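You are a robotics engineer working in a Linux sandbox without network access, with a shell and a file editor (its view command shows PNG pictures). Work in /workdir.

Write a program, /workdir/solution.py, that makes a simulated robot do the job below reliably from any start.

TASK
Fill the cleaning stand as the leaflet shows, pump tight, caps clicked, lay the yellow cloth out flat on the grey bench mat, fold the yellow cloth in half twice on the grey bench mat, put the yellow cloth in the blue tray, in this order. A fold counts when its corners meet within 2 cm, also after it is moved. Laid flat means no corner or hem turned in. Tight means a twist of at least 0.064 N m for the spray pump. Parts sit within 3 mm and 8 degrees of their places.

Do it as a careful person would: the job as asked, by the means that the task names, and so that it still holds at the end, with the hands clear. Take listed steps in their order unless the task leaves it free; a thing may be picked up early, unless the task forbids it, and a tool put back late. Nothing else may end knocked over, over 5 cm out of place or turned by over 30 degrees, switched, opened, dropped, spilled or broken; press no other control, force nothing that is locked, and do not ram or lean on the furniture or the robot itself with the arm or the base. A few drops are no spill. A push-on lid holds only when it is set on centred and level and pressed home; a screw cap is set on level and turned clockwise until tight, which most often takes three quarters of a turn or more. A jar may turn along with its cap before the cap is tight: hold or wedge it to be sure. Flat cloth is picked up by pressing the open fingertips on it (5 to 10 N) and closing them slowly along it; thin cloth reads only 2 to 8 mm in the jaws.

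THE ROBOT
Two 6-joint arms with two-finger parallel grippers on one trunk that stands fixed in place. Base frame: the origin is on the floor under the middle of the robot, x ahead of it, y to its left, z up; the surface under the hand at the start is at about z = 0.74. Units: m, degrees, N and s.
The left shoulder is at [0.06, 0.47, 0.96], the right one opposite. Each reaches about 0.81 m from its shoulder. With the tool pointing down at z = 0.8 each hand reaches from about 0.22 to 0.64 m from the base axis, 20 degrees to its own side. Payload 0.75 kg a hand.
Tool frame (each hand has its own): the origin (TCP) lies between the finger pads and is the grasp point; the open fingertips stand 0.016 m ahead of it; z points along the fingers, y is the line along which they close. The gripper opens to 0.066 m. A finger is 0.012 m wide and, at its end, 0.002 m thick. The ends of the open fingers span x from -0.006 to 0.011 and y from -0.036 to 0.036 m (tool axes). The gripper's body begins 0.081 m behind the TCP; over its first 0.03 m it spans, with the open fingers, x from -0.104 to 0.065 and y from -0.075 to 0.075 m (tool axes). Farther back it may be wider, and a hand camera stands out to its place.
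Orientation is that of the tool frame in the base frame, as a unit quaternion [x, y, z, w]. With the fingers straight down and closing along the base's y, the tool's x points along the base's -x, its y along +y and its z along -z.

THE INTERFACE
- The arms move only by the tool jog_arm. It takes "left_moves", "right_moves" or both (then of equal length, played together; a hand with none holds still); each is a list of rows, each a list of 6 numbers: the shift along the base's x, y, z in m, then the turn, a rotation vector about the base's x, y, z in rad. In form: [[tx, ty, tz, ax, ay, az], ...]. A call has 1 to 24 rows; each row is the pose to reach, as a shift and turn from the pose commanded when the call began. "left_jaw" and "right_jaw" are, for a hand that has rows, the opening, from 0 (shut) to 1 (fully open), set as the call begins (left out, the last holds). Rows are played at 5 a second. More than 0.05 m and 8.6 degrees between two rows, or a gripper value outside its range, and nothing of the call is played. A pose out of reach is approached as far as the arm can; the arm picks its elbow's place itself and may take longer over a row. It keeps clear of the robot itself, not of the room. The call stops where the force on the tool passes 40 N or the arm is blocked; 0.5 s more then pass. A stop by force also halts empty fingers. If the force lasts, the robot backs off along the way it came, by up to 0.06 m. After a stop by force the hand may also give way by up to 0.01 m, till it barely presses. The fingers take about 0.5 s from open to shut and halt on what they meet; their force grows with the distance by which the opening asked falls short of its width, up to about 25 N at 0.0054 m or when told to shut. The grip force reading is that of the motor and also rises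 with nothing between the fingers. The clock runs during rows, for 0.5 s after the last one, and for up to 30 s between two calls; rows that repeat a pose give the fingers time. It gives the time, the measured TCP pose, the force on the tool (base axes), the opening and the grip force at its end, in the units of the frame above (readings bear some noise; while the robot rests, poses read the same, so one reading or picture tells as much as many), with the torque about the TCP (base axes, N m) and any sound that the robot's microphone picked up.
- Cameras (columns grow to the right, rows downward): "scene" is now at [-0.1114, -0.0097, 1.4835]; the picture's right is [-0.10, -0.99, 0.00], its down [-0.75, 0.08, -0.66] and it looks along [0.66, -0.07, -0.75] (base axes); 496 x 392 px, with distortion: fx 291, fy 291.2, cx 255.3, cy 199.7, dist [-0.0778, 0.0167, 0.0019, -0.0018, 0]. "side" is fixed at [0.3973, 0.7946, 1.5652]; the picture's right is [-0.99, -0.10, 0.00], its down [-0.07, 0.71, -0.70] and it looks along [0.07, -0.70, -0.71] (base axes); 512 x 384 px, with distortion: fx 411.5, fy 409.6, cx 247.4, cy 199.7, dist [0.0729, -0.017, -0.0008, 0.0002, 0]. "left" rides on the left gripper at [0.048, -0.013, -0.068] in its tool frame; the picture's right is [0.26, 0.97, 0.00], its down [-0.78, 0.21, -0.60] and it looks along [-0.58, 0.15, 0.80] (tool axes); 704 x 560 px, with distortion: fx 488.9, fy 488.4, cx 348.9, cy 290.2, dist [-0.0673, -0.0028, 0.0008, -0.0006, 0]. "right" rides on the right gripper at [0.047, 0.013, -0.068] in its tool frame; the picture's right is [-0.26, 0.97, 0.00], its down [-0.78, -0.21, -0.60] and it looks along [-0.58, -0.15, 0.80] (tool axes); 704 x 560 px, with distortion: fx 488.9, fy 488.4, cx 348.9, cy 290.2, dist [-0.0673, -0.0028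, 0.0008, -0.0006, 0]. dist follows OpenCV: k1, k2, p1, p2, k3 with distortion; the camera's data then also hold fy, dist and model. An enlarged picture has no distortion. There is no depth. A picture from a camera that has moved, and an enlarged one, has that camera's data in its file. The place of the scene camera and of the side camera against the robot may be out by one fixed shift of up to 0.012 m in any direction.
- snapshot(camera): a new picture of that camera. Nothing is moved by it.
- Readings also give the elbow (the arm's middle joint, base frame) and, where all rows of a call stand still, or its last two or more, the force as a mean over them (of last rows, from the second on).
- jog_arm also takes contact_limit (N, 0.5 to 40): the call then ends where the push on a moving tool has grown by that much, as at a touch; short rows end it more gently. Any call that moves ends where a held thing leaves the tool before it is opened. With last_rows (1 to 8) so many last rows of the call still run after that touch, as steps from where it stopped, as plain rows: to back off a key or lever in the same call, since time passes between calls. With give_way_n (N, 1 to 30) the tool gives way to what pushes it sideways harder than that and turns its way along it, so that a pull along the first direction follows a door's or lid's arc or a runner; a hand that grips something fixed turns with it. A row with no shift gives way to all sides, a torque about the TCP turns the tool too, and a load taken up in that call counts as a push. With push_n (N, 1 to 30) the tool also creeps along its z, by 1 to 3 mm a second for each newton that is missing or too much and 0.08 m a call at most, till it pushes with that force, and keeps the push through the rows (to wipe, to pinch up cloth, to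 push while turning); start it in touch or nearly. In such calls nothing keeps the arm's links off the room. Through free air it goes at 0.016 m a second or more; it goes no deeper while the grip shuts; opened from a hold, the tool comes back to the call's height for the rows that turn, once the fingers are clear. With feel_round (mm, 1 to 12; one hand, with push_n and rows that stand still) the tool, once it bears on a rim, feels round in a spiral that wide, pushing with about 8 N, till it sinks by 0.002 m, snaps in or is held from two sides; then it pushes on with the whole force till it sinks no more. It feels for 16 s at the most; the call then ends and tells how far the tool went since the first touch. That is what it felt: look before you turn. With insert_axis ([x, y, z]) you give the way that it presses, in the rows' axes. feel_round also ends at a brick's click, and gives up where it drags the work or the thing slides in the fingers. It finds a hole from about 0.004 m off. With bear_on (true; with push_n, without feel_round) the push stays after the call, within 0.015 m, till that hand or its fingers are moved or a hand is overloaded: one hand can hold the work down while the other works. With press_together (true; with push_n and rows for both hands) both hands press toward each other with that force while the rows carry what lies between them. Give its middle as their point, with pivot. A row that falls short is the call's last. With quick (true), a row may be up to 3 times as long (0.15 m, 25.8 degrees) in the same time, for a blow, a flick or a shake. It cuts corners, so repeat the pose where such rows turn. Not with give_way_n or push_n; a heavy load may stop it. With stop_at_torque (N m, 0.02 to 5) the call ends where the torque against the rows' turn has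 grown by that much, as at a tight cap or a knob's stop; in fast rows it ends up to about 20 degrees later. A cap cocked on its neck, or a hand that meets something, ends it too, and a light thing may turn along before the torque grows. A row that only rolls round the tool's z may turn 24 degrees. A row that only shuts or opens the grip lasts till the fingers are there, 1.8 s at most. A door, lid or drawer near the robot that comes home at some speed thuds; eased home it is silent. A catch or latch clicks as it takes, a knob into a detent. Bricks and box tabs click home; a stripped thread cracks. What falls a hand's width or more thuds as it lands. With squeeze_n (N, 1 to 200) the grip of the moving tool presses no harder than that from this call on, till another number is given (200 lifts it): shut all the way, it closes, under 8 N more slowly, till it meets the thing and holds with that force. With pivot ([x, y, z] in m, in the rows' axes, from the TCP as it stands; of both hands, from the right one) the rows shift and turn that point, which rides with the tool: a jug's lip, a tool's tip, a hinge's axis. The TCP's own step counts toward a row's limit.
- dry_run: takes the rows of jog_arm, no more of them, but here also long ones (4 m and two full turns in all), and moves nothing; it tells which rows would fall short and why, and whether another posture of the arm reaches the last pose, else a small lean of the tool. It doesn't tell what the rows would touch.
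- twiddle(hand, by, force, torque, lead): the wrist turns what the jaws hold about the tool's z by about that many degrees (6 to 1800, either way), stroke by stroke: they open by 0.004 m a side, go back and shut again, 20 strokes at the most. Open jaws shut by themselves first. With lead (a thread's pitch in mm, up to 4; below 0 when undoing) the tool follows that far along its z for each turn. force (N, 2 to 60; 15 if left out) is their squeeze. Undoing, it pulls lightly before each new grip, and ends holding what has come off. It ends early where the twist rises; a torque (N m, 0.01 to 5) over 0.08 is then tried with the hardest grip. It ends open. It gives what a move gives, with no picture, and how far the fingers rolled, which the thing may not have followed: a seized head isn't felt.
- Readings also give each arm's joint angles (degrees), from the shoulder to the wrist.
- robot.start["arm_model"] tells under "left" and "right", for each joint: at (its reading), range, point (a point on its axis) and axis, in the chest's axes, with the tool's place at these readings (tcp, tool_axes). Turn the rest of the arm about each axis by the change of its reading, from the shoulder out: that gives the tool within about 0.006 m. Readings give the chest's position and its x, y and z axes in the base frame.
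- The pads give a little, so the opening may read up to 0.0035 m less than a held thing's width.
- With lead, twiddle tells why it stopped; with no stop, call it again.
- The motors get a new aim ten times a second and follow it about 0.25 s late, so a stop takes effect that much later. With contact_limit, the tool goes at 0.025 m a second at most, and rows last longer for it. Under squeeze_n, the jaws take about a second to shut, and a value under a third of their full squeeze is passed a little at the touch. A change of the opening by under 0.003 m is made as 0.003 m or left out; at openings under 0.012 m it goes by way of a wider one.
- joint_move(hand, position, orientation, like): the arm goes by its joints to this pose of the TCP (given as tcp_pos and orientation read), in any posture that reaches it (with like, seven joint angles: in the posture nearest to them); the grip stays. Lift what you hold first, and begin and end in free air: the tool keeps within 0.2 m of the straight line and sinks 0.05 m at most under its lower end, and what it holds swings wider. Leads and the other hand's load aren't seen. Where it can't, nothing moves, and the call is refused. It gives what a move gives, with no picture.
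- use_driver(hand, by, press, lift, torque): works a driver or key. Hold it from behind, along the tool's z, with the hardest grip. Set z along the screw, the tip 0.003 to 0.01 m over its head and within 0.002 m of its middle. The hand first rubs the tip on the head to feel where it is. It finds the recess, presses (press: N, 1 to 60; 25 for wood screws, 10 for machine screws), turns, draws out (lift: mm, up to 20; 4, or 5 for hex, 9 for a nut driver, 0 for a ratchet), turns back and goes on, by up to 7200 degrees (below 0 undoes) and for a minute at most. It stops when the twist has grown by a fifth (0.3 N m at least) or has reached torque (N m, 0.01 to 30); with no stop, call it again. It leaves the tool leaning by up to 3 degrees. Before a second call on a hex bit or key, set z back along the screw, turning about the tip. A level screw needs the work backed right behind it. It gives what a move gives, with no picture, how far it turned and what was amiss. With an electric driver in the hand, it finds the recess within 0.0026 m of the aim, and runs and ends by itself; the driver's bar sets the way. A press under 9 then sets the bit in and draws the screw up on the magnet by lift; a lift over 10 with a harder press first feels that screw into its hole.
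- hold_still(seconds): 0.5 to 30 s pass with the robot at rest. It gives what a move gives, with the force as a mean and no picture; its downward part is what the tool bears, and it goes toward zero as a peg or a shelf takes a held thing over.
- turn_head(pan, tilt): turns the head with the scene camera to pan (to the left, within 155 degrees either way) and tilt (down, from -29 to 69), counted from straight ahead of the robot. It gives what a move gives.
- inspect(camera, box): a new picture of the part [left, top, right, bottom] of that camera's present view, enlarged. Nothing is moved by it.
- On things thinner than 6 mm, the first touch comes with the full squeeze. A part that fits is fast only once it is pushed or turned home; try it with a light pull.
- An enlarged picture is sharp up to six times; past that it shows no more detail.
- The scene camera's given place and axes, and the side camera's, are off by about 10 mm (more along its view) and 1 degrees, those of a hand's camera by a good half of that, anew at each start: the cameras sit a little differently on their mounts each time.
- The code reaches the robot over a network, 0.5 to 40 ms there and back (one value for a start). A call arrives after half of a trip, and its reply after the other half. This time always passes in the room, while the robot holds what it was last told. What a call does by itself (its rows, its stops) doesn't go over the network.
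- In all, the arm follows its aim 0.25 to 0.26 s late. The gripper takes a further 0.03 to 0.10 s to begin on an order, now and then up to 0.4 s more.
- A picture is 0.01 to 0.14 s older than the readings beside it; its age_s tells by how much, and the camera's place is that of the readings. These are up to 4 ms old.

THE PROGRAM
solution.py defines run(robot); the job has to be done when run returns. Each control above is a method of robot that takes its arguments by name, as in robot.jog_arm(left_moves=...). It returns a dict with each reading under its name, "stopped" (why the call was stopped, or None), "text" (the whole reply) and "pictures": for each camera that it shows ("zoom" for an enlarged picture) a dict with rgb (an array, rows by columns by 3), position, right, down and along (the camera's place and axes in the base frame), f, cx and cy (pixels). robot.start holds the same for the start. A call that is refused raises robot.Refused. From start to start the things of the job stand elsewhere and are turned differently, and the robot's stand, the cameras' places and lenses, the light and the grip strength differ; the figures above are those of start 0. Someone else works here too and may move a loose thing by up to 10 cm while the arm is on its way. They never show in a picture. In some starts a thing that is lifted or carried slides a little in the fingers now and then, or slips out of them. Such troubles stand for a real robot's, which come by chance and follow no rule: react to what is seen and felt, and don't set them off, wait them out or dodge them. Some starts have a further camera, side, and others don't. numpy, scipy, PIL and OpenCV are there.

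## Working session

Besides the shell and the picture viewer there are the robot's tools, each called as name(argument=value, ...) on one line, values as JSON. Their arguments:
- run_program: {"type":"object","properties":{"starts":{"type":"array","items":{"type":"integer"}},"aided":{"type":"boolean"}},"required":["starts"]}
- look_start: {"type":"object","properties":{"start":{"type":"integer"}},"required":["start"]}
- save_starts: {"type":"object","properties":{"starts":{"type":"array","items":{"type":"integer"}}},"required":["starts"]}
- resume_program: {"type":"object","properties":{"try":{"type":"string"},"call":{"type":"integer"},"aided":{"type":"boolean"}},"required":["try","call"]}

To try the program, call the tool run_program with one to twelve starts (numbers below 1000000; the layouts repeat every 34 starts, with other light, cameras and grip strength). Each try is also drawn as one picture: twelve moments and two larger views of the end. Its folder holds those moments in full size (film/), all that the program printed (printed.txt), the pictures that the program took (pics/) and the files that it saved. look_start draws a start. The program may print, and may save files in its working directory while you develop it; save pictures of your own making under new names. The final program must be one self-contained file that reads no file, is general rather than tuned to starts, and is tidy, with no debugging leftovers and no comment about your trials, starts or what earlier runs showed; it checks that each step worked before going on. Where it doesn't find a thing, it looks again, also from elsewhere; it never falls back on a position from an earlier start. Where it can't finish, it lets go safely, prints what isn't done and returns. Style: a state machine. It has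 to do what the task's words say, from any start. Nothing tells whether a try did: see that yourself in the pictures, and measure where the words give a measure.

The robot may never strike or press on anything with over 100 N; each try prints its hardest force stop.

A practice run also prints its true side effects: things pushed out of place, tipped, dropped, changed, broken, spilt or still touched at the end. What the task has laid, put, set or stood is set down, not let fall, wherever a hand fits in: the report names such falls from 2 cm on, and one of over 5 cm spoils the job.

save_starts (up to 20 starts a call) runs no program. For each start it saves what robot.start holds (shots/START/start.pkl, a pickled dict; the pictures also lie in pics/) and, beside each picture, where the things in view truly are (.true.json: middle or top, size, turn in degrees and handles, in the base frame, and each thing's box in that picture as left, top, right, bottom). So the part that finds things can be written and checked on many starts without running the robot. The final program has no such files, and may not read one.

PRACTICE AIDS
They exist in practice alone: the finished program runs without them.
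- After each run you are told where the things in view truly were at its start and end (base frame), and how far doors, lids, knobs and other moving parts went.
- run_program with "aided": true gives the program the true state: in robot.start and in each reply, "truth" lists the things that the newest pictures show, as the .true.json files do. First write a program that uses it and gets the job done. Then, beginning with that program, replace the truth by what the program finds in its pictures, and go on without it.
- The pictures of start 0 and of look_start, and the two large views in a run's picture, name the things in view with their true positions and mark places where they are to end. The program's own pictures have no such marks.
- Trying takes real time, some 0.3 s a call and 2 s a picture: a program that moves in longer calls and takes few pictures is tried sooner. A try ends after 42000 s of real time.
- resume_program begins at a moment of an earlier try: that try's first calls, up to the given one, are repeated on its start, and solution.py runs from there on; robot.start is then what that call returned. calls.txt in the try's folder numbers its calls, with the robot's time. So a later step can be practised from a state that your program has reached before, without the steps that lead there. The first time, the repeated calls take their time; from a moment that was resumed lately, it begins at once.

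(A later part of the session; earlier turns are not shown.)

```bash
cd /workdir/parts; cat > p40_arm.py <<'E'
# ---------------------------------------------------------------- moving the arms

ROW_SHIFT, ROW_TURN, MOST_ROWS = 0.048, 8.3 * DEG, 24


class Arm:
    """One arm: where it truly is, and how far its soft, rubbing joints have to be led."""

    def __init__(self, hand, calibration, reply):
        self.hand = hand
        self.calibration = calibration
        self.read(reply)
        self.aim = self.q.copy()
        self.lean = np.zeros(6)
        self.goal = self.pose
        self.anchored = False

    def read(self, reply):
        self.q = read_joints(self.hand, reply)
        self.width = reply[self.hand + "_grip_width"]
        self.force = np.array(reply[self.hand + "_contact_force"])

    @property
    def pose(self):
        return forward(self.hand, self.q + self.calibration.offsets(self.hand))

    def joints_for(self, pose):
        return inverse(self.hand, pose) - self.calibration.offsets(self.hand)

    def give(self, q):
        """How far each joint sags under its aim, and the half width of its friction band."""
        _, wrist, tool, axes = chain(self.hand, q)
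        lever = (length((wrist - SHOULDER[self.hand])[:2]) + length((tool.p - SHOULDER[self.hand])[:2])) / 2
        hanging = -np.cross(axes[3:5], tool.p - wrist)[:, 2]
        sag = np.array([0, 3.0 * lever - 0.15, 0.4, 1.7 * hanging[0], 1.7 * hanging[1] - 0.05, 0])
        band = np.array([0.33, 0.45 + 1.6 * lever, 0.6, 0.5, 0.4, 0.4])
        return sag * DEG, band * DEG

    def aims_along(self, poses):
        """Joint aims that lead the true tool through the poses."""
        aims, place = [], self.q.copy()
        for pose in poses:
            q = self.joints_for(pose)
            sag, band = self.give(q)
            moves = np.abs(q - place) > 0.08 * DEG
            self.lean = np.where(moves, np.sign(q - place), self.lean * 0.7)
            place = np.where(moves, q, place)
            aims.append(q - sag + self.lean * band)
        return aims

    def correcting_aim(self, pose):
        """The aim that takes each joint the rest of the way from where it has stuck."""
        q = self.joints_for(pose)
        sag, band = self.give(q)
        side = np.sign(q - self.q)
        lead = self.aim + sag - self.q
        moves = np.abs(q - self.q) > np.array([0.06, 0.07, 0.07, 0.12, 0.12, 0.3]) * DEG
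        self.lean = np.where(moves, side, self.lean)
        return np.where(moves, q - sag + side * np.maximum(0.85 * band, side * lead), self.aim)

    def path_to(self, pose, step, ease=True):
        """Poses on the straight way there, turning the way round that the wrist can go."""
        start = self.pose
        a, b = inverse(self.hand, start), inverse(self.hand, pose)
        move = start.offset_to(pose)
        halfway = forward(self.hand, (a + b) / 2).R
        other = move[3:] - 2 * np.pi * unit(move[3:])
        if length(move[3:]) > 1.5 and (length(rotvec_of(turn(other / 2) @ start.R @ halfway.T))
                                       < length(rotvec_of(turn(move[3:] / 2) @ start.R @ halfway.T))):
            move[3:] = other
        rows = max(length(move[:3]) / step, length(move[3:]) / (7.5 * DEG))
        count = max(1, int(np.ceil(rows)))
        shares = np.arange(1, count + 1) / count
        if ease and rows > 0.5 and step > 0.015:
            shares = np.r_[shares[:-1], 1 - 0.2 / count, 1]
        return [Pose(start.p + move[:3] * s, turn(move[3:] * s) @ start.R) for s in shares]


class Cell:
    """The robot with both arms and its cameras."""

    def __init__(self, robot):
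        self.robot = robot
        self.calibration = Calibration()
        self.arms = {hand: Arm(hand, self.calibration, robot.start) for hand in HANDS}
        self.scene = robot.start["pictures"]["scene"]
        self.lens = {camera: robot.start["pictures"][camera] for camera in HANDS}
        self.heard = ""

    def call(self, control, **arguments):
        try:
            reply = getattr(self.robot, control)(**arguments)
        except self.robot.Refused as refusal:
            raise Trouble(f"{control} was refused: {refusal}") from refusal
        for arm in self.arms.values():
            if arm.hand + "_tcp_pos" in reply:
                arm.read(reply)
        self.heard += reply["text"]
        return reply

    def anchor(self, hand, pose):
        """Go there by the joints, through free air; afterwards the commanded pose is known."""
        arm = self.arms[hand]
        aim = arm.aims_along([pose])[-1]
        commanded = forward(hand, aim)
        self.call("joint_move", hand=hand, position=commanded.p.tolist(),
                  orientation=Rotation.from_matrix(commanded.R).as_quat().tolist())
        arm.aim, arm.goal, arm.anchored = aim, pose, True

    def play(self, aims, jaws=None, **options):
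        """Send joint aims, a list for each hand, as rows; returns why the robot stopped, if it did."""
        count = max(len(own) for own in aims.values())
        rows = {hand: [self.arms[hand].aim] for hand in aims}
        for k in range(count):
            ends = {hand: own[min(k, len(own) - 1)] for hand, own in aims.items()}
            steps = [forward(hand, rows[hand][-1]).offset_to(forward(hand, ends[hand])) for hand in aims]
            parts = int(max(max(length(s[:3]) / ROW_SHIFT, length(s[3:]) / ROW_TURN) for s in steps)) + 1
            for hand in aims:
                rows[hand] += list(np.linspace(rows[hand][-1], ends[hand], parts + 1)[1:])
        pending = {hand: own[1:] for hand, own in rows.items()}
        while any(pending.values()):
            arguments = dict(options)
            for hand in aims:
                arm, batch = self.arms[hand], pending[hand][:MOST_ROWS]
                start = forward(hand, arm.aim)
                arguments[hand + "_moves"] = [start.offset_to(forward(hand, aim)).tolist() for aim in batch]
                if jaws and hand in jaws:
                    arguments[hand + "_jaw"] = float(np.clip(jaws[hand] / JAW_SPAN, 0, 1))
                arm.aim, pending[hand] = batch[-1], pending[hand][MOST_ROWS:]
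            stopped = self.call("jog_arm", **arguments)["stopped"]
            if stopped:
                for hand in aims:
                    arm = self.arms[hand]
                    arm.aim, arm.anchored = arm.q - arm.give(arm.q)[0], False
                return stopped
        return None

    def follow(self, paths, jaws=None, **options):
        """Lead the hands through lists of true poses."""
        aims = {hand: self.arms[hand].aims_along(path) for hand, path in paths.items()}
        for hand, path in paths.items():
            self.arms[hand].goal = path[-1]
        stopped = self.play(aims, jaws, **options)
        if stopped:
            raise Trouble("the move was stopped: " + stopped)

    def move(self, hand, pose, step=0.04, jaw=None, **options):
        self.follow({hand: self.arms[hand].path_to(pose, step)}, None if jaw is None else {hand: jaw}, **options)

    def move_both(self, poses, step=0.04, jaws=None):
        self.follow({hand: self.arms[hand].path_to(pose, step) for hand, pose in poses.items()}, jaws)

    def settle(self, hand, pose=None, within=0.7 * MM, upright=1.5 * MM, tries=4):
        """Work the joints' friction off until the tool is at the pose."""
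        arm = self.arms[hand]
        arm.goal = pose = pose or arm.goal
        for _ in range(tries):
            miss = arm.pose.offset_to(pose)
            if length(miss[:2]) < within and abs(miss[2]) < upright and length(miss[3:]) < 0.7 * DEG:
                break
            self.play({hand: [arm.correcting_aim(pose)]})

    def set_jaw(self, hand, width, rows=2, **options):
        self.play({hand: [self.arms[hand].aim] * rows}, {hand: width}, **options)

    def shot(self, camera, box=None):
        """A new picture, or an enlarged part of it, as (camera, basis of its pose, view)."""
        if box is None:
            picture = self.call("snapshot", camera=camera)["pictures"][camera]
        else:
            picture = self.call("inspect", camera=camera, box=[int(round(b)) for b in box])["pictures"]["zoom"]
        if camera == "scene" and box is None:
            self.scene = picture
        basis = given_pose(picture) if camera == "scene" else self.arms[camera].q
        return camera, basis, View(picture, self.calibration.camera_pose(camera, basis))

    def box_around(self, camera, points, margin):
        """The part of a camera's present view that holds the points, with a margin in metres."""
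        if camera == "scene":
            view = View(self.scene, self.calibration.camera_pose("scene", given_pose(self.scene)))
        else:
            view = View(self.lens[camera], self.calibration.camera_pose(camera, self.arms[camera].q))
        points = np.reshape(points, (-1, 3))
        pixels = view.project(points)
        half = np.ptp(pixels, axis=0) / 2 + margin / view.pixel_size(points.mean(0))
        half = view.size * np.clip((half / view.size).max(), 1 / 12, 0.5)
        middle = np.clip((pixels.min(0) + pixels.max(0)) / 2, half, view.size - half)
        return np.r_[middle - half, middle + half]


def looking_at(hand, place, yaw, target):
    """The tool pose at this place whose camera has the target between and above the fingers."""
    pose = Pose(place, tool_down(yaw))
    for _ in range(3):
        camera = pose * CAMERA_MOUNT[hand]
        pose.R = turn_between(camera.R @ unit([0, -0.08, 1]), unit(target - camera.p)) @ pose.R
    return pose


E
cd ../dev; cat > harness.py <<'E'
"""Dev wrapper: logs calls and notes; used as solution.py's helper."""
import pickle,time,re,os,sys,traceback
import numpy as np
np.set_printoptions(precision=2,suppress=True,linewidth=220)
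class Tap:
    def __init__(s,robot):
        s.r=robot; s.Refused=robot.Refused; s.start=robot.start; s.n=0; s.t=0; s.f=open('log.pkl','wb'); s.txt=open('notes.txt','w'); s.truth={}; s.t0=time.time(); s.npic=0; s.tag=''
        s.keep('start',{},robot.start)
    def keep(s,name,k,r):
        for t in r.get('truth',[]): s.truth[t['name']]=t
        s.t=r.get('t',s.t); s.last=r
        e={a:b for a,b in r.items() if a!='pictures'}; e['pics']={c:{a:b for a,b in p.items() if a!='rgb'} for c,p in r['pictures'].items()}; e['n']=s.n; e['args']=k
        if name!='start':
            import cv2
            for c,p in r['pictures'].items():
                os.makedirs('img',exist_ok=True); cv2.imwrite('img/%04d.png'%s.n,p['rgb'][...,::-1],[cv2.IMWRITE_PNG_COMPRESSION,1])
        pickle.dump((name,e),s.f); s.f.flush()
        extra=[l for l in r.get('text','').split('\n') if not re.match(r"(t:|left[_ ]|right[_ ]|chest |head pan|taken|[\d.]+ times|truth)",l) and l.strip()]
        if name!='start' and (extra or r.get('stopped')): s.note('  <',name,r.get('stopped') or '','|',' / '.join(extra)[:300])
    def __getattr__(s,name):
        def f(**k):
            try: r=getattr(s.r,name)(**k)
            except s.Refused as e: s.note('  < REFUSED',name,e); raise
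            s.n+=1; s.keep(name,k,r); return r
        return f
    def note(s,*w): print('[%d %.0fs]'%(s.n,s.t),*w,file=s.txt,flush=True)
    def end(s): s.note('END wall %.0f cpu %.0f'%(time.time()-s.t0,time.process_time()))
def read_log(run):
    f=open(run+'/log.pkl','rb'); L=[]
    while True:
        try: L.append(pickle.load(f))
        except Exception: return L
E
cat > mk.py <<'E'
"""mk.py exp.py -> solution.py = parts + experiment (which defines exp(robot))"""
import sys,build
src=build.source().replace('def run(robot)','def run_job(robot)')
src+='\n\nimport sys,traceback,pickle,time\nsys.path.insert(0,"/workdir/dev")\nfrom harness import Tap\ncv2.setNumThreads(1)\n'+open(sys.argv[1]).read()+'''
def run(robot):
    global note,TAP
    TAP=Tap(robot); note=TAP.note
    try: exp(TAP)
    except Exception: note(traceback.format_exc())
    TAP.end()
'''
open('/workdir/solution.py','w').write(src); compile(src,'solution.py','exec')
E
cat > e_common.py <<'E'
SURVEY = {"left": [(-0.20, 0.46, 0.97, -50), (-0.30, 0.34, 1.03, -80), (-0.26, 0.17, 0.96, -5), (-0.08, 0.10, 0.96, 60), (-0.07, 0.34, 0.99, -55)],
          "right": [(-0.07, -0.12, 0.96, 40), (-0.08, -0.12, 1.08, 120), (-0.07, -0.30, 0.96, 120), (-0.23, -0.30, 1.02, 30), (-0.29, -0.14, 0.98, 70)]}
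PARK={'left':Pose([0.22,0.56,1.05],tool_down(0)),'right':Pose([0.24,-0.52,1.05],tool_down(0))}
def quick_cal(robot):
    c=Cell(robot)
    for h in HANDS: c.anchor(h,PARK[h])
    c.call('turn_head',pan=3,tilt=50); c.shot('scene')
    tx,ty=robot.truth['blue tray']['centre'][:2]; st=np.array([tx+0.09,ty+0.57,0.77])
    shots=[c.shot('scene',c.box_around('scene',st+[-0.1,0,0],0.27)),c.shot('scene',c.box_around('scene',st+[0.1,0,0.08],0.22))]
    for k in range(5):
        P={h:looking_at(h,[st[0]+v[0],v[1],v[2]],v[3]*DEG,st+[0.02,0,0.02]) for h in HANDS for v in [SURVEY[h][k]]}
        c.move_both(P,0.045); shots+=[c.shot(h) for h in HANDS]
    t=time.time(); sup=c.calibration.solve(shots); v=c.calibration.values
    note('cal',sup,time.time()-t,v[:6]/DEG,v[6:9]/MM,v[12:18]/DEG,v[18:21]/MM,v[24:27]/MM,v[27:]/DEG)
    pickle.dump(v,open('cal.pkl','wb'))
    return c,st
def rep(c,h,tag=''):
    a=c.arms[h]; m=a.goal.offset_to(a.pose)
    note(tag,'p',a.pose.p*1e3,'err',m[:3]*1e3,m[3:]/DEG,'lag',(a.aim-a.q)/DEG,'F',a.force,'w',a.width)
E
cat > e1.py <<'E'
exec(open('/workdir/dev/e_common.py').read())
def exp(robot):
    c,st=quick_cal(robot); T=robot.truth; h='left'; a=c.arms[h]
    c.move('right',PARK['right'])
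    rng=np.random.default_rng(0)
    for n in ['spray bottle','swab tube','dust blower','dust brush','spray pump','blue cap','green cap','drilled block','stand']:
        p=np.array(T[n]['centre']) if n in T else st
        for k in range(2):
            az=bearing(p-SHOULDER[h])+(k-0.5)*0.9
            P=looking_at(h,at_height(p-heading(az)*(0.16 if k else 0.09),0.89),az,p)
            c.move(h,P); rep(c,h,n)
            for i in range(3):
                c.settle(h,tries=1,within=0,upright=0); rep(c,h,'   settle')
                if k: break
            note('shot',n); c.shot(h,c.box_around(h,p,{'spray pump':0.06,'blue cap':0.03,'green cap':0.03,'stand':0.14}.get(n,0.075)))
    for yaw in (0,90,-90):
        P=Pose([0.36,0.0 if yaw>=0 else 0.1,1.1],tool_down(yaw*DEG,0 if yaw else -35*DEG))
        if yaw: P.R=turn(np.array([0,35*DEG,0]))@P.R
        c.move(h,P); note('gripper',yaw); c.shot('scene',c.box_around('scene',a.pose.world([0,0,-0.09]),0.17))
    free=np.array([T['blue tray']['centre'][0]-0.1,T['blue tray']['centre'][1]+0.2,0.77]); h='right'; a=c.arms[h]
    c.move('left',PARK['left']); R=tool_down(bearing(free-SHOULDER[h]))
    c.move(h,Pose(at_height(free,0.9),R),jaw=0.02); c.move(h,Pose(free,R)); c.settle(h); rep(c,h,'above')
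    for z in [0.765,0.76,0.757,0.754,0.751,0.748,0.744,0.74,0.735,0.73,0.72,0.71,0.72,0.74,0.75,0.76,0.77]:
        P=Pose(at_height(free,z),R); q=a.joints_for(P); sag,band=a.give(q); a.goal=P
        if z==0.765: a.aims_along([P]); lean=a.lean.copy()
        s=c.play({h:[q-sag+lean*band]*3}); rep(c,h,'press %.3f %s'%(z,s))
    c.move(h,Pose(at_height(free,0.79),R)); c.settle(h); rep(c,h,'up')
    aim=a.aim.copy(); r=c.call('jog_arm',right_moves=[[0,0,-0.005*i,0,0,0] for i in range(1,16)],contact_limit=8); a.aim=aim; rep(c,h,'contact_limit')
    r=c.call('jog_arm',right_moves=[[0,0,0,0,0,0]]*3); rep(c,h,'hold')
    r=c.call('jog_arm',right_moves=[[0,0,0,0,0,0]]*12,push_n=10); rep(c,h,'push10')
    r=c.call('jog_arm',right_moves=[[0,0,0,0,0,0]]*3); rep(c,h,'hold')
    r=c.call('jog_arm',right_moves=[[0,0,0.03,0,0,0]]*2); rep(c,h,'up30')
    note(c.call('dry_run',right_moves=[[0,0,0,0,0,0]])['text'])
E
python3 mk.py e1.py; python3 - <<'E'
from t_cal import *
exec(open('e_common.py').read())
for st in ([0.48,0.1,.77],[0.53,0.3,.77],[0.59,0.24,.77],[0.53,0.08,.77]):
  for h in HANDS:
    print(h,*[(inverse(h,looking_at(h,[st[0]+v[0],v[1],v[2]],v[3]*DEG,np.array(st)+[0.02,0,0.02]))/DEG).round().astype(int)[2:] for v in SURVEY[h]])
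E
```

```text
left [127 -37  76 105] [129  28  77 -14] [118  29  44 -75] [ 88 -13  39 -80] [ 92 -26  75  67]
right [ 77  32  62 -37] [ 58 -12  80 -56] [ 113   44   43 -122] [125  40  66 -50] [112 -36  53  41]
left [125 -23  54  73] [119  35  87 -18] [ 93  30  78 -82] [  33   22   97 -105] [73  7 84 29]
right [ 68  48  69 -58] [ 60   7  67 -69] [ 102   53   52 -131] [117  49  73 -69] [119 -14  27   5]
left [113 -32  58  84] [118  33  70  -1] [ 94  31  65 -71] [ 24  16  91 -96] [59 -5 85 44]
right [ 47  43  76 -50] [ 39   4  77 -71] [  88   48   54 -126] [106  47  72 -67] [112 -10  28  -4]
left [119 -39  74 103] [127  18  63  11] [117  22  36 -58] [ 81 -26  40 -64] [ 81 -28  78  69]
right [ 63  28  69 -33] [ 44 -13  86 -61] [ 102   42   44 -120] [117  39  65 -52] [109 -34  50  33]
```

run_program(starts=[0], aided=true)

```text
start 0: the program ran to its end; ended at 145 s after 136 calls; force stops 7, the hardest at 67 N; side effects: none; picture: runs/006_start0/film.png
truly, at the start (base frame, m): spray bottle middle [0.444, 0.331, 0.781], turned 1.0 degrees; swab tube middle [0.392, 0.038, 0.778], turned 1.0 degrees; dust blower middle [0.558, 0.403, 0.799], turned -60.0 degrees; dust brush middle [0.359, 0.371, 0.799], turned -86.0 degrees; spray pump middle [0.477, 0.188, 0.753], turned -121.0 degrees; blue cap middle [0.47, 0.114, 0.751], turned -141.0 degrees; green cap middle [0.431, 0.275, 0.748], turned 163.0 degrees; yellow cloth middle [0.461, -0.034, 0.759], its own corners [[0.426, 0.045, 0.743], [0.494, -0.033, 0.743], [0.574, -0.146, 0.743], [0.344, -0.047, 0.743]], 35% lying open; grey bench mat top [0.645, -0.02, 0.74], turned -90.0 degrees; care tray top [0.495, -0.332, 0.744], turned -90.0 degrees; drilled block middle [0.362, 0.341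, 0.772], turned -86.0 degrees; blue tray middle [0.495, -0.332, 0.751], turned -90.0 degrees
truly, at the end (base frame, m): spray bottle middle [0.444, 0.331, 0.781], turned 1.0 degrees; swab tube middle [0.392, 0.038, 0.778], turned 1.0 degrees; dust blower middle [0.558, 0.403, 0.799], turned -60.0 degrees; dust brush middle [0.359, 0.371, 0.799], turned -86.0 degrees; spray pump middle [0.477, 0.188, 0.753], turned -121.0 degrees; blue cap middle [0.47, 0.114, 0.751], turned -141.0 degrees; green cap middle [0.431, 0.275, 0.748], turned 163.0 degrees; yellow cloth middle [0.461, -0.034, 0.759], its own corners [[0.426, 0.045, 0.743], [0.494, -0.033, 0.743], [0.574, -0.146, 0.743], [0.344, -0.047, 0.743]], 35% lying open; grey bench mat top [0.645, -0.02, 0.74], turned -90.0 degrees; care tray top [0.495, -0.332, 0.744], turned -90.0 degrees; blue tray middle [0.495, -0.332, 0.751], turned -90.0 degrees; drilled block middle [0.362, 0.341, 0.772], turned -86.0 degrees; leaflet middle [0.767, 0.221, 0.873], turned -102.0 degrees
```

```bash
cd /workdir; cat $(ls -d runs/* | tail -1)/notes.txt | grep -v shot | sed 's/  */ /g' | cut -c1-200
```

```text
[21 20s] cal [ 74 118 138 104 168 113 162 37 141 87 96 121] 3.3535280227661133 [-1.39 0.26 -0.14 4.86 -1.25 -0.71] [ 2.09 3.04 -0.16] [-0.26 0.06 -0.42 1.78 -2. -3.63] [-0.64 1.07 0.85] [ -0.18 -15.83
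[23 28s] spray bottle p [380.84 395.24 888.81] err [-0.28 -0.15 -1.19] [0.01 0.24 0.03] lag [ 0.36 -2. 0.22 -0.56 -0.38 0.46] F [12.8 -1.8 -2.3] w 0.066
[24 29s] settle p [380.9 395.22 889.98] err [-0.22 -0.18 -0.02] [-0.08 -0.07 -0.03] lag [ 0.32 -1.93 0.1 -0.46 -0.26 0.28] F [10.4 -2.5 -2.9] w 0.066
[25 30s] settle p [382.95 395.17 892.25] err [ 1.83 -0.23 2.25] [-0.2 -0.58 0.08] lag [ 0.26 -1.72 -0.79 -0.37 -0.17 0.26] F [ 0.2 -0.4 -7.1] w 0.066
[26 30s] settle p [380.13 395.66 888.71] err [-0.99 0.27 -1.29] [ 0.28 0.15 -0.61] lag [-0.17 -0.12 0.01 0.07 0.37 0.06] F [ 0.1 -0.5 4.7] w 0.066
[28 33s] spray bottle p [283.97 314.66 889.63] err [-0.88 0.06 -0.37] [0.04 0.04 0.06] lag [-0.14 -1.09 0.09 0.46 0.3 -0.09] F [ 6. -3.3 -3. ] w 0.066
[29 34s] settle p [286.66 316.32 890.83] err [1.81 1.72 0.83] [ 0.48 -0.19 -0.4 ] lag [-0.14 -1.08 -0.79 0.39 0.22 -0.52] F [-0.4 -0.3 -7.1] w 0.066
[31 37s] swab tube p [372.94 124.77 889.78] err [-0.71 -1.34 -0.22] [-0.17 0.35 -0.54] lag [-0.32 -0.28 -0.69 -0.01 0.11 -0.25] F [-9.8 10. -0.4] w 0.066
[32 38s] settle p [373.57 126.12 888.59] err [-0.09 0.01 -1.41] [ 0.4 -0.06 -0.1 ] lag [-0.18 -2.45 0.24 -0.05 -0.4 -0.11] F [11.7 -9.9 -1.7] w 0.066
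[33 38s] settle p [373.3 126.82 888.07] err [-0.35 0.71 -1.93] [-0.02 0.12 0.42] lag [ 0.22 -2.48 -0.13 -0.38 0.08 -0.1 ] F [ 11.8 -11.7 -2.3] w 0.066
[34 39s] settle p [372.74 124.75 890.22] err [-0.92 -1.36 0.22] [-0.27 0.12 0.4 ] lag [-0.18 -2.39 -1. -0.21 0.57 0.01] F [-0.8 -0.5 -7.8] w 0.066
[36 41s] swab tube p [248.93 110.25 890.27] err [-0.1 0.43 0.27] [ 0.09 -0.28 -0.08] lag [-0.2 -1.89 0.08 0.01 0.31 -0.01] F [ 5.3 -10.5 -5.8] w 0.066
[37 42s] settle p [249.69 109.89 890.95] err [0.66 0.06 0.95] [0.18 0.06 0.09] lag [ 0.19 -0.06 -0.63 -0.13 -0.1 0.03] F [-5.7 8.7 1.4] w 0.066
[39 45s] dust blower p [482.75 452.55 890.25] err [-0.15 -0.05 0.25] [ 0.32 0.04 -0.35] lag [ 0.47 0.05 -0.92 0.02 0.31 0.42] F [-11.5 -2.9 -0.4] w 0.066
[40 46s] settle p [480.7 452.63 888.37] err [-2.2 0.03 -1.63] [-0.09 0.4 -0.29] lag [ 0.39 -0.01 -0.15 -0.41 0.24 0.01] F [-0.6 -0.2 3.3] w 0.066
[41 46s] settle p [483.08 449.42 889. ] err [ 0.18 -3.19 -1. ] [-0.29 0.15 0.22] lag [ 0.06 -0.14 -0.91 -0.23 -0.22 0.07] F [-9.8 0.4 1.1] w 0.066
[42 47s] settle p [484.59 453.3 890.55] err [1.68 0.69 0.55] [ 0.51 -0.37 -0.41] lag [ 0.4 -2.05 -0.69 -0.18 -0.1 0.26] F [ 5.5 -0.4 -5.4] w 0.066
[44 49s] dust blower p [406.04 354.41 889.72] err [ 0.11 1.17 -0.28] [0.16 0.03 0.02] lag [-0.47 -1.5 0.16 0.45 0.34 -0.46] F [ 9.2 -2.7 -2.9] w 0.066
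[45 50s] settle p [403.74 353. 888.17] err [-2.19 -0.24 -1.83] [-0.07 0.3 0.23] lag [-0.27 -1.52 -0.08 -0.29 0.34 0.01] F [ 8.6 -3.8 -4. ] w 0.066
[47 53s] dust brush p [292.67 432.82 889.04] err [-1.7 -0.82 -0.96] [-0.25 0.47 -0.09] lag [ 0.32 -1.23 -0.21 -0.1 0.15 0.23] F [ 2.1 -0.7 -6.3] w 0.066
[48 53s] settle p [296.12 435.18 890.87] err [1.75 1.55 0.87] [ 0.13 -0.3 -0.21] lag [ 0.03 -1.3 -0.65 0.25 -0.3 -0.07] F [ 0.9 0. -7.5] w 0.066
[49 54s] settle p [294.94 433.44 890.36] err [ 0.57 -0.19 0.36] [ 0.38 -0.18 -0.39] lag [ 0.08 -1.19 0.21 -0.13 -0.18 -0.1 ] F [11.5 2.2 -2.8] w 0.066
[50 55s] settle p [294.17 432.74 889.96] err [-0.2 -0.89 -0.04] [-0.13 0.01 0.63] lag [ 0.47 -1.11 0.06 -0.4 -0.1 0.38] F [11.2 -0.4 -0.8] w 0.066
[52 57s] dust brush p [201.22 349.39 892.22] err [ 0.86 -0.83 2.22] [-0.13 -0.19 -0.07] lag [-0.41 0.68 -0.7 0.67 0.17 -0.78] F [-0.8 8.9 -1.1] w 0.066
[53 58s] settle p [199.48 349.3 889.74] err [-0.88 -0.92 -0.26] [ 0.01 -0.17 -0.07] lag [ 0.33 0.47 0.09 0.28 -0.46 0.13] F [-0.8 2.7 8.3] w 0.066
[55 61s] spray pump p [433.2 267.21 892.07] err [1.4 1.38 2.07] [ 0.16 -0.21 -0.22] lag [ 0.09 0.13 -0.73 0. 0.17 0.21] F [-13.1 4. -1.1] w 0.066
[56 61s] settle p [431.05 263.67 888.68] err [-0.75 -2.15 -1.32] [-0.11 0.01 -0.46] lag [-0.02 -0.04 0.09 -0.36 -0.08 0.12] F [1.8 0.6 5.2] w 0.066
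[57 62s] settle p [431.32 267.78 888.37] err [-0.47 1.95 -1.63] [ 0.32 0.3 -0.37] lag [ 0.15 -2.26 0.06 0.17 0.18 0.01] F [ 9.5 -5. -4.3] w 0.066
[58 63s] settle p [429.68 265.21 888.56] err [-2.12 -0.62 -1.44] [0.2 0.54 0.12] lag [-0.11 -2.43 0.07 -0.44 -0.6 -0.03] F [ 7.9 -2. -3.2] w 0.066
[60 65s] spray pump p [318.89 210.23 888.94] err [ 0.22 -0.83 -1.06] [ 0.11 -0.07 -0.17] lag [-0.22 -2.09 0.28 0.31 -0.3 -0.3 ] F [ 8.3 -8. -3. ] w 0.066
[61 66s] settle p [317.86 212.12 890.04] err [-0.81 1.06 0.04] [-0.06 0.3 0.5 ] lag [ 0.2 -1.95 0.19 -0.1 0.07 -0.19] F [ 8.2 -8.1 -5.3] w 0.066
[63 68s] blue cap p [437.05 198.61 888.87] err [ 2.58 1.92 -1.13] [ 0.59 -0.06 -0.28] lag [ 0.18 -0.51 -0.42 -0.15 0.05 0.24] F [-13.5 8.4 -0.8] w 0.066
[64 69s] settle p [434.15 194.85 887.46] err [-0.32 -1.84 -2.54] [ 0.03 0.21 -0.39] lag [-0.11 -2.72 0.37 -0.39 -0.28 0.15] F [15.2 -7.9 -1.3] w 0.066
[65 70s] settle p [434.94 196.86 888.15] err [ 0.46 0.17 -1.85] [-0.28 0.04 -0.23] lag [ 0.12 -2.86 0.2 -0.19 0.1 -0.15] F [13.2 -8.3 -2.8] w 0.066
[66 70s] settle p [436.21 196.67 893.08] err [ 1.74 -0.02 3.08] [ 0.27 -0.37 0.07] lag [-0.21 -2.78 -0.37 -0.12 -0.01 0.03] F [ 0.3 0.5 -8.8] w 0.066
[68 73s] blue cap p [315.29 156.83 889.35] err [-0.29 0.92 -0.65] [ 0.18 -0.08 -0.41] lag [-0.36 -1.95 -0.02 0.46 -0.32 -0.81] F [ 8. -11. -2.2] w 0.066
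[69 74s] settle p [316.52 154.1 891.33] err [ 0.93 -1.81 1.33] [-0.51 -0.38 0.34] lag [-0.21 -1.94 -0.85 0.15 -0.02 -0.03] F [ 1. -0.3 -4.5] w 0.066
[71 76s] green cap p [378.18 348.47 889.76] err [ 0.7 1.12 -0.24] [ 0.19 -0.12 -0.45] lag [ 0.25 0.06 -0.95 0.18 0.5 0.01] F [-10.8 2.6 -0.8] w 0.066
[72 76s] settle p [377.47 345.18 890.44] err [-0.01 -2.18 0.44] [-0.01 0.2 0.02] lag [ 0.02 -0.05 -0.68 -0.41 0.16 -0.02] F [-9.9 4.3 -1.7] w 0.066
[73 77s] settle p [377.09 347.09 888.66] err [-0.39 -0.26 -1.34] [-0.23 0.19 -0.21] lag [ 0.19 -1.9 0.03 -0.16 -0.17 -0.15] F [11.6 -4.5 -1.9] w 0.066
[74 78s] settle p [379.41 347.24 890.26] err [ 1.93 -0.11 0.26] [ 0.08 -0.29 -0.11] lag [-0.26 -2.04 -0.65 0.19 -0.15 -0.35] F [ 0.5 1.4 -7.7] w 0.066
[76 80s] green cap p [270.97 280.17 889.53] err [-0.12 -0.26 -0.47] [ 0.04 -0.19 -0.18] lag [-0.17 -1.49 0.08 0.17 -0.08 -0.13] F [ 9.1 -7.4 -3.1] w 0.066
[77 81s] settle p [271.72 280.65 890.14] err [0.63 0.23 0.14] [-0.37 0.12 0.81] lag [ 0.04 -1.44 -0.89 -0.15 0.4 0.07] F [ 1.3 -2.1 -8.4] w 0.066
[79 83s] drilled block p [304.49 410.04 889.51] err [ 1.64 1.2 -0.49] [ 0.37 -0.08 -0.44] lag [ 0.3 -0.08 -0.73 -0.01 0.52 0.18] F [-10. 0.2 -1.6] w 0.066
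[80 84s] settle p [303.64 408.42 889.85] err [ 0.79 -0.42 -0.15] [-0.35 0.28 0.03] lag [ 0.1 -1.66 0.39 -0.04 0.22 -0.03] F [ 8.8 -1.7 -2. ] w 0.066
[81 84s] settle p [302.04 409.5 889.21] err [-0.81 0.66 -0.79] [ 0.36 -0.01 0.07] lag [-0.11 -1.59 0.18 -0.08 -0.1 0.13] F [11.2 -0.2 -1.3] w 0.066
[82 85s] settle p [303.78 408.11 890.46] err [ 0.93 -0.72 0.46] [-0.37 -0.17 -0.09] lag [ 0.14 0.1 -0.82 -0.03 0.47 -0.18] F [-9.8 -1.2 -0.7] w 0.066
[84 88s] drilled block p [201.63 336.4 889.01] err [-0.54 2.81 -0.99] [ 0.52 -0.04 -0.04] lag [-0.31 0.57 -0.3 0.35 0.05 -0.42] F [0. 4.2 3.5] w 0.066
[85 88s] settle p [200.49 331.91 889.1 ] err [-1.68 -1.69 -0.9 ] [-0.39 0.1 0. ] lag [ 0.26 0.46 -1.05 -0.38 -0.01 0.4 ] F [-6.1 7.8 0.9] w 0.066
[87 91s] stand p [526.27 308.47 889.65] err [-0.43 1.91 -0.35] [ 0.42 -0.33 -0.14] lag [ 0.32 0.2 -1.52 -0.07 0.88 0.36] F [-14.6 3.5 -1.6] w 0.066
[88 92s] settle p [527.5 306.62 890.94] err [0.8 0.06 0.94] [-0.06 0.35 -0.12] lag [ 0.23 -0.1 -0.81 -0.38 0.13 0.26] F [-15.6 3. -0.8] w 0.066
[89 92s] settle p [526.18 306.51 886.77] err [-0.52 -0.05 -3.23] [ 0.24 0.14 -0.56] lag [-0.19 -2.67 0.01 0.18 -0.15 -0.04] F [19. -4.9 -1.7] w 0.066
[90 93s] settle p [526.82 306.92 891.28] err [0.12 0.36 1.28] [-0.12 0.05 0.25] lag [ 0.19 -2.58 -0.82 -0.38 0.21 -0.19] F [ 1. 0.1 -7.6] w 0.066
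[92 95s] stand p [425.02 230.96 889.19] err [-0.07 -1.62 -0.81] [ 0.01 -0.17 -0.49] lag [-0.16 -2.27 0.18 0.41 -0.12 -0.58] F [11.3 -7.1 -4.6] w 0.066
[93 96s] settle p [424.01 233.35 889.49] err [-1.08 0.77 -0.51] [-0.32 0.3 0.48] lag [ 0.16 -2.15 -0.03 0.08 0.33 -0.28] F [10.5 -8.6 -5. ] w 0.066
[95 98s] gripper 0
[97 100s] gripper 90
[100 105s] gripper -90
[108 114s] above p [ 395.53 -132.1 771.15] err [ 0.53 -0.1 1.15] [ 0.12 0.1 -0.24] lag [-0.16 -2.56 0.29 0.22 -0.43 0.34] F [ 4.5 5.2 -4.8] w 0.0205
[109 115s] press 0.765 None p [ 394.25 -132.7 762.33] err [-0.75 -0.7 -2.67] [-0.45 -0.13 0.22] lag [ 0.15 -0.34 0.12 0.01 -0.2 0. ] F [2.5 2.6 4.6] w 0.0205
[110 116s] press 0.760 None p [ 394.21 -132.57 757.53] err [-0.79 -0.57 -2.47] [-0.35 -0.23 0.25] lag [ 0.14 -0.26 0. 0.02 -0.03 0. ] F [2.3 2.7 4.1] w 0.0205
[111 117s] press 0.757 None p [ 393.78 -132.95 756.14] err [-1.22 -0.95 -0.86] [-0.45 -0.14 0.25] lag [ 0.13 -0.05 -0.03 0.02 -0.34 0. ] F [-3.8 -3.9 10.6] w 0.0205
[112 118s] press 0.754 None p [ 394.11 -132.67 756.08] err [-0.89 -0.67 2.08] [-0.39 -0.19 0.25] lag [ 0.14 0.29 0.01 0.02 -0.63 0. ] F [-3.8 -5.2 13.9] w 0.0205
[113 119s] press 0.751 None p [ 393.91 -132.87 756.03] err [-1.09 -0.87 5.03] [-0.4 -0.18 0.25] lag [ 0.14 0.68 -0.07 0.02 -0.97 0. ] F [-2.1 -3.5 19.2] w 0.0201
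[114 120s] press 0.748 None p [ 394.14 -132.88 756.12] err [-0.86 -0.88 8.12] [-0.43 -0.25 0.29] lag [ 0.13 1.06 -0.08 0.11 -1.3 -0.01] F [-5.3 -7.3 25.2] w 0.0201
[115 121s] press 0.744 None p [ 394.27 -132.79 756.36] err [-0.73 -0.79 12.36] [-0.37 -0.31 0.39] lag [ 0.13 1.6 -0.16 0.11 -1.69 0.09] F [ -8.3 -10.4 31.3] w 0.0201
[116 123s] < jog_arm stopped in row 3 (right hand): the force on the tool passed its limit at 42 N (the readings are from after the stop); the commanded pose is now the measured one | stops so far: 1,
[116 123s] press 0.740 stopped in row 3 (right hand): the force on the tool passed its limit at 42 N (the readings are from after the stop); the commanded pose is now the measured one p [ 393.69 -132.
[117 124s] < jog_arm stopped in row 3 (right hand): the force on the tool passed its limit at 47 N (the readings are from after the stop); the commanded pose is now the measured one | stops so far: 2,
[117 124s] press 0.735 stopped in row 3 (right hand): the force on the tool passed its limit at 47 N (the readings are from after the stop); the commanded pose is now the measured one p [ 394.08 -132.
[118 125s] < jog_arm stopped in row 3 (right hand): the force on the tool passed its limit at 57 N (the readings are from after the stop); the commanded pose is now the measured one | stops so far: 3,
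[118 125s] press 0.730 stopped in row 3 (right hand): the force on the tool passed its limit at 57 N (the readings are from after the stop); the commanded pose is now the measured one p [ 394.14 -132.
[119 126s] < jog_arm stopped in row 3 (right hand): the force on the tool passed its limit at 58 N (the readings are from after the stop); the commanded pose is now the measured one | stops so far: 4,
[119 126s] press 0.720 stopped in row 3 (right hand): the force on the tool passed its limit at 58 N (the readings are from after the stop); the commanded pose is now the measured one p [ 394.1 -132.1
[120 127s] < jog_arm stopped in row 3 (right hand): the force on the tool passed its limit at 67 N (the readings are from after the stop); the commanded pose is now the measured one | stops so far: 5,
[120 127s] press 0.710 stopped in row 3 (right hand): the force on the tool passed its limit at 67 N (the readings are from after the stop); the commanded pose is now the measured one p [ 394.24 -132.
[121 128s] < jog_arm stopped in row 3 (right hand): the force on the tool passed its limit at 50 N (the readings are from after the stop); the commanded pose is now the measured one | stops so far: 6,
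[121 128s] press 0.720 stopped in row 3 (right hand): the force on the tool passed its limit at 50 N (the readings are from after the stop); the commanded pose is now the measured one p [ 394.74 -133.
[122 129s] < jog_arm stopped in row 3 (right hand): the force on the tool passed its limit at 40 N (the readings are from after the stop); the commanded pose is now the measured one | stops so far: 7,
[122 129s] press 0.740 stopped in row 3 (right hand): the force on the tool passed its limit at 40 N (the readings are from after the stop); the commanded pose is now the measured one p [ 394.49 -134.
[123 130s] < jog_arm | stops so far: 7, the hardest at 67 N
[123 130s] press 0.750 None p [ 395.02 -134.6 756.39] err [ 0.02 -2.6 6.39] [-0.29 -0.47 0.75] lag [ 0.33 1.06 -0.52 0.19 -0.6 0.59] F [-1.9 -3.2 20.7] w 0.0201
[124 131s] < jog_arm | stops so far: 7, the hardest at 67 N
[124 131s] press 0.760 None p [ 394.42 -134.55 756.21] err [-0.58 -2.55 -3.79] [-0.42 -0.38 0.25] lag [ 0.26 -0.2 -0.44 0.22 0.42 -0. ] F [-3.5 -6.2 4.2] w 0.0205
[125 132s] < jog_arm | stops so far: 7, the hardest at 67 N
[125 132s] press 0.770 None p [ 391.1 -137.66 756.21] err [ -3.9 -5.66 -13.79] [-1.35 0.53 0.2 ] lag [ 0.23 -1.4 -0.47 0.23 0.34 -0.08] F [ 3.1 1.8 -2.3] w 0.0205
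[126 133s] < jog_arm | stops so far: 7, the hardest at 67 N
[127 134s] < jog_arm | stops so far: 7, the hardest at 67 N
[128 135s] < jog_arm | stops so far: 7, the hardest at 67 N
[129 136s] < jog_arm | stops so far: 7, the hardest at 67 N
[130 136s] < jog_arm | stops so far: 7, the hardest at 67 N
[130 136s] up p [ 394.21 -132.14 788. ] err [-0.79 -0.14 -2. ] [-0.1 0.43 -0.1 ] lag [-0.24 -0.41 -1.13 0.14 0.57 -0.24] F [-12.2 -9.6 2.7] w 0.0205
[131 139s] < jog_arm stopped in row 9 (right hand): the force on the tool changed by as much as was asked; the commanded pose now lies on the row's line, as far along as the tool got | stops so far: 7
[131 139s] contact_limit p [ 395.93 -132.18 756.26] err [ 0.93 -0.18 -33.74] [ 0. 0.38 -0.59] lag [-0.07 -4.23 -1.13 0.07 4.48 -0.5 ] F [5.5 6.2 2.1] w 0.0205
[132 140s] < jog_arm | stops so far: 7, the hardest at 67 N
[132 140s] hold p [ 394.78 -133.16 756.29] err [ -0.22 -1.16 -33.71] [-0.28 0.69 -0.4 ] lag [-0.08 -4.22 -1.14 0.05 4.06 -0.31] F [-1.5 -0.6 -0.5] w 0.0205
[133 143s] < jog_arm | stops so far: 7, the hardest at 67 N
[133 143s] push10 p [ 395.51 -132.59 756.12] err [ 0.51 -0.59 -33.88] [-0.09 0.51 -0.85] lag [-0.06 -4.23 -1.15 0.03 4.36 -0.73] F [-3.2 -1. 13.2] w 0.0205
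[134 144s] < jog_arm | stops so far: 7, the hardest at 67 N
[134 144s] hold p [ 395.51 -132.59 756.12] err [ 0.51 -0.59 -33.88] [-0.09 0.51 -0.85] lag [-0.06 -4.23 -1.15 0.03 4.36 -0.73] F [-2.3 -2.4 13.2] w 0.0205
[135 145s] < jog_arm | stops so far: 7, the hardest at 67 N
[135 145s] up30 p [ 390.6 -137.42 763.07] err [ -4.4 -5.42 -26.93] [-1.48 1.91 -0.54] lag [-0.06 -3.42 -1.14 0.02 1.56 -0.43] F [ 1.1 0.4 -7.2] w 0.0205
[136 145s] < dry_run | every row is in reach
[136 145s] every row is in reach
[136 145s] END wall 350 cpu 6
```

```bash
cd /workdir; ls; wc -l parts/* dev/*.py; ls runs
```

```text
dev
out
parts
pics
runs
shots
solution.py
start0
  199 parts/p00_base.py
   60 parts/p10_kin.py
  165 parts/p30_calib.py
   62 parts/p31_fingers.py
  199 parts/p40_arm.py
    7 dev/build.py
   33 dev/e1.py
   19 dev/e_common.py
   29 dev/fit1.py
   41 dev/fit2.py
   32 dev/harness.py
   25 dev/kin.py
   52 dev/lib0.py
   12 dev/mk.py
   15 dev/mont.py
   73 dev/sfm.py
   17 dev/t_cal.py
   28 dev/t_design.py
   25 dev/t_fing.py
   19 dev/t_fing2.py
   16 dev/tab.py
 1128 total
003_start0
004_start0
005_start1
005_start2
005_start7
006_start0
```

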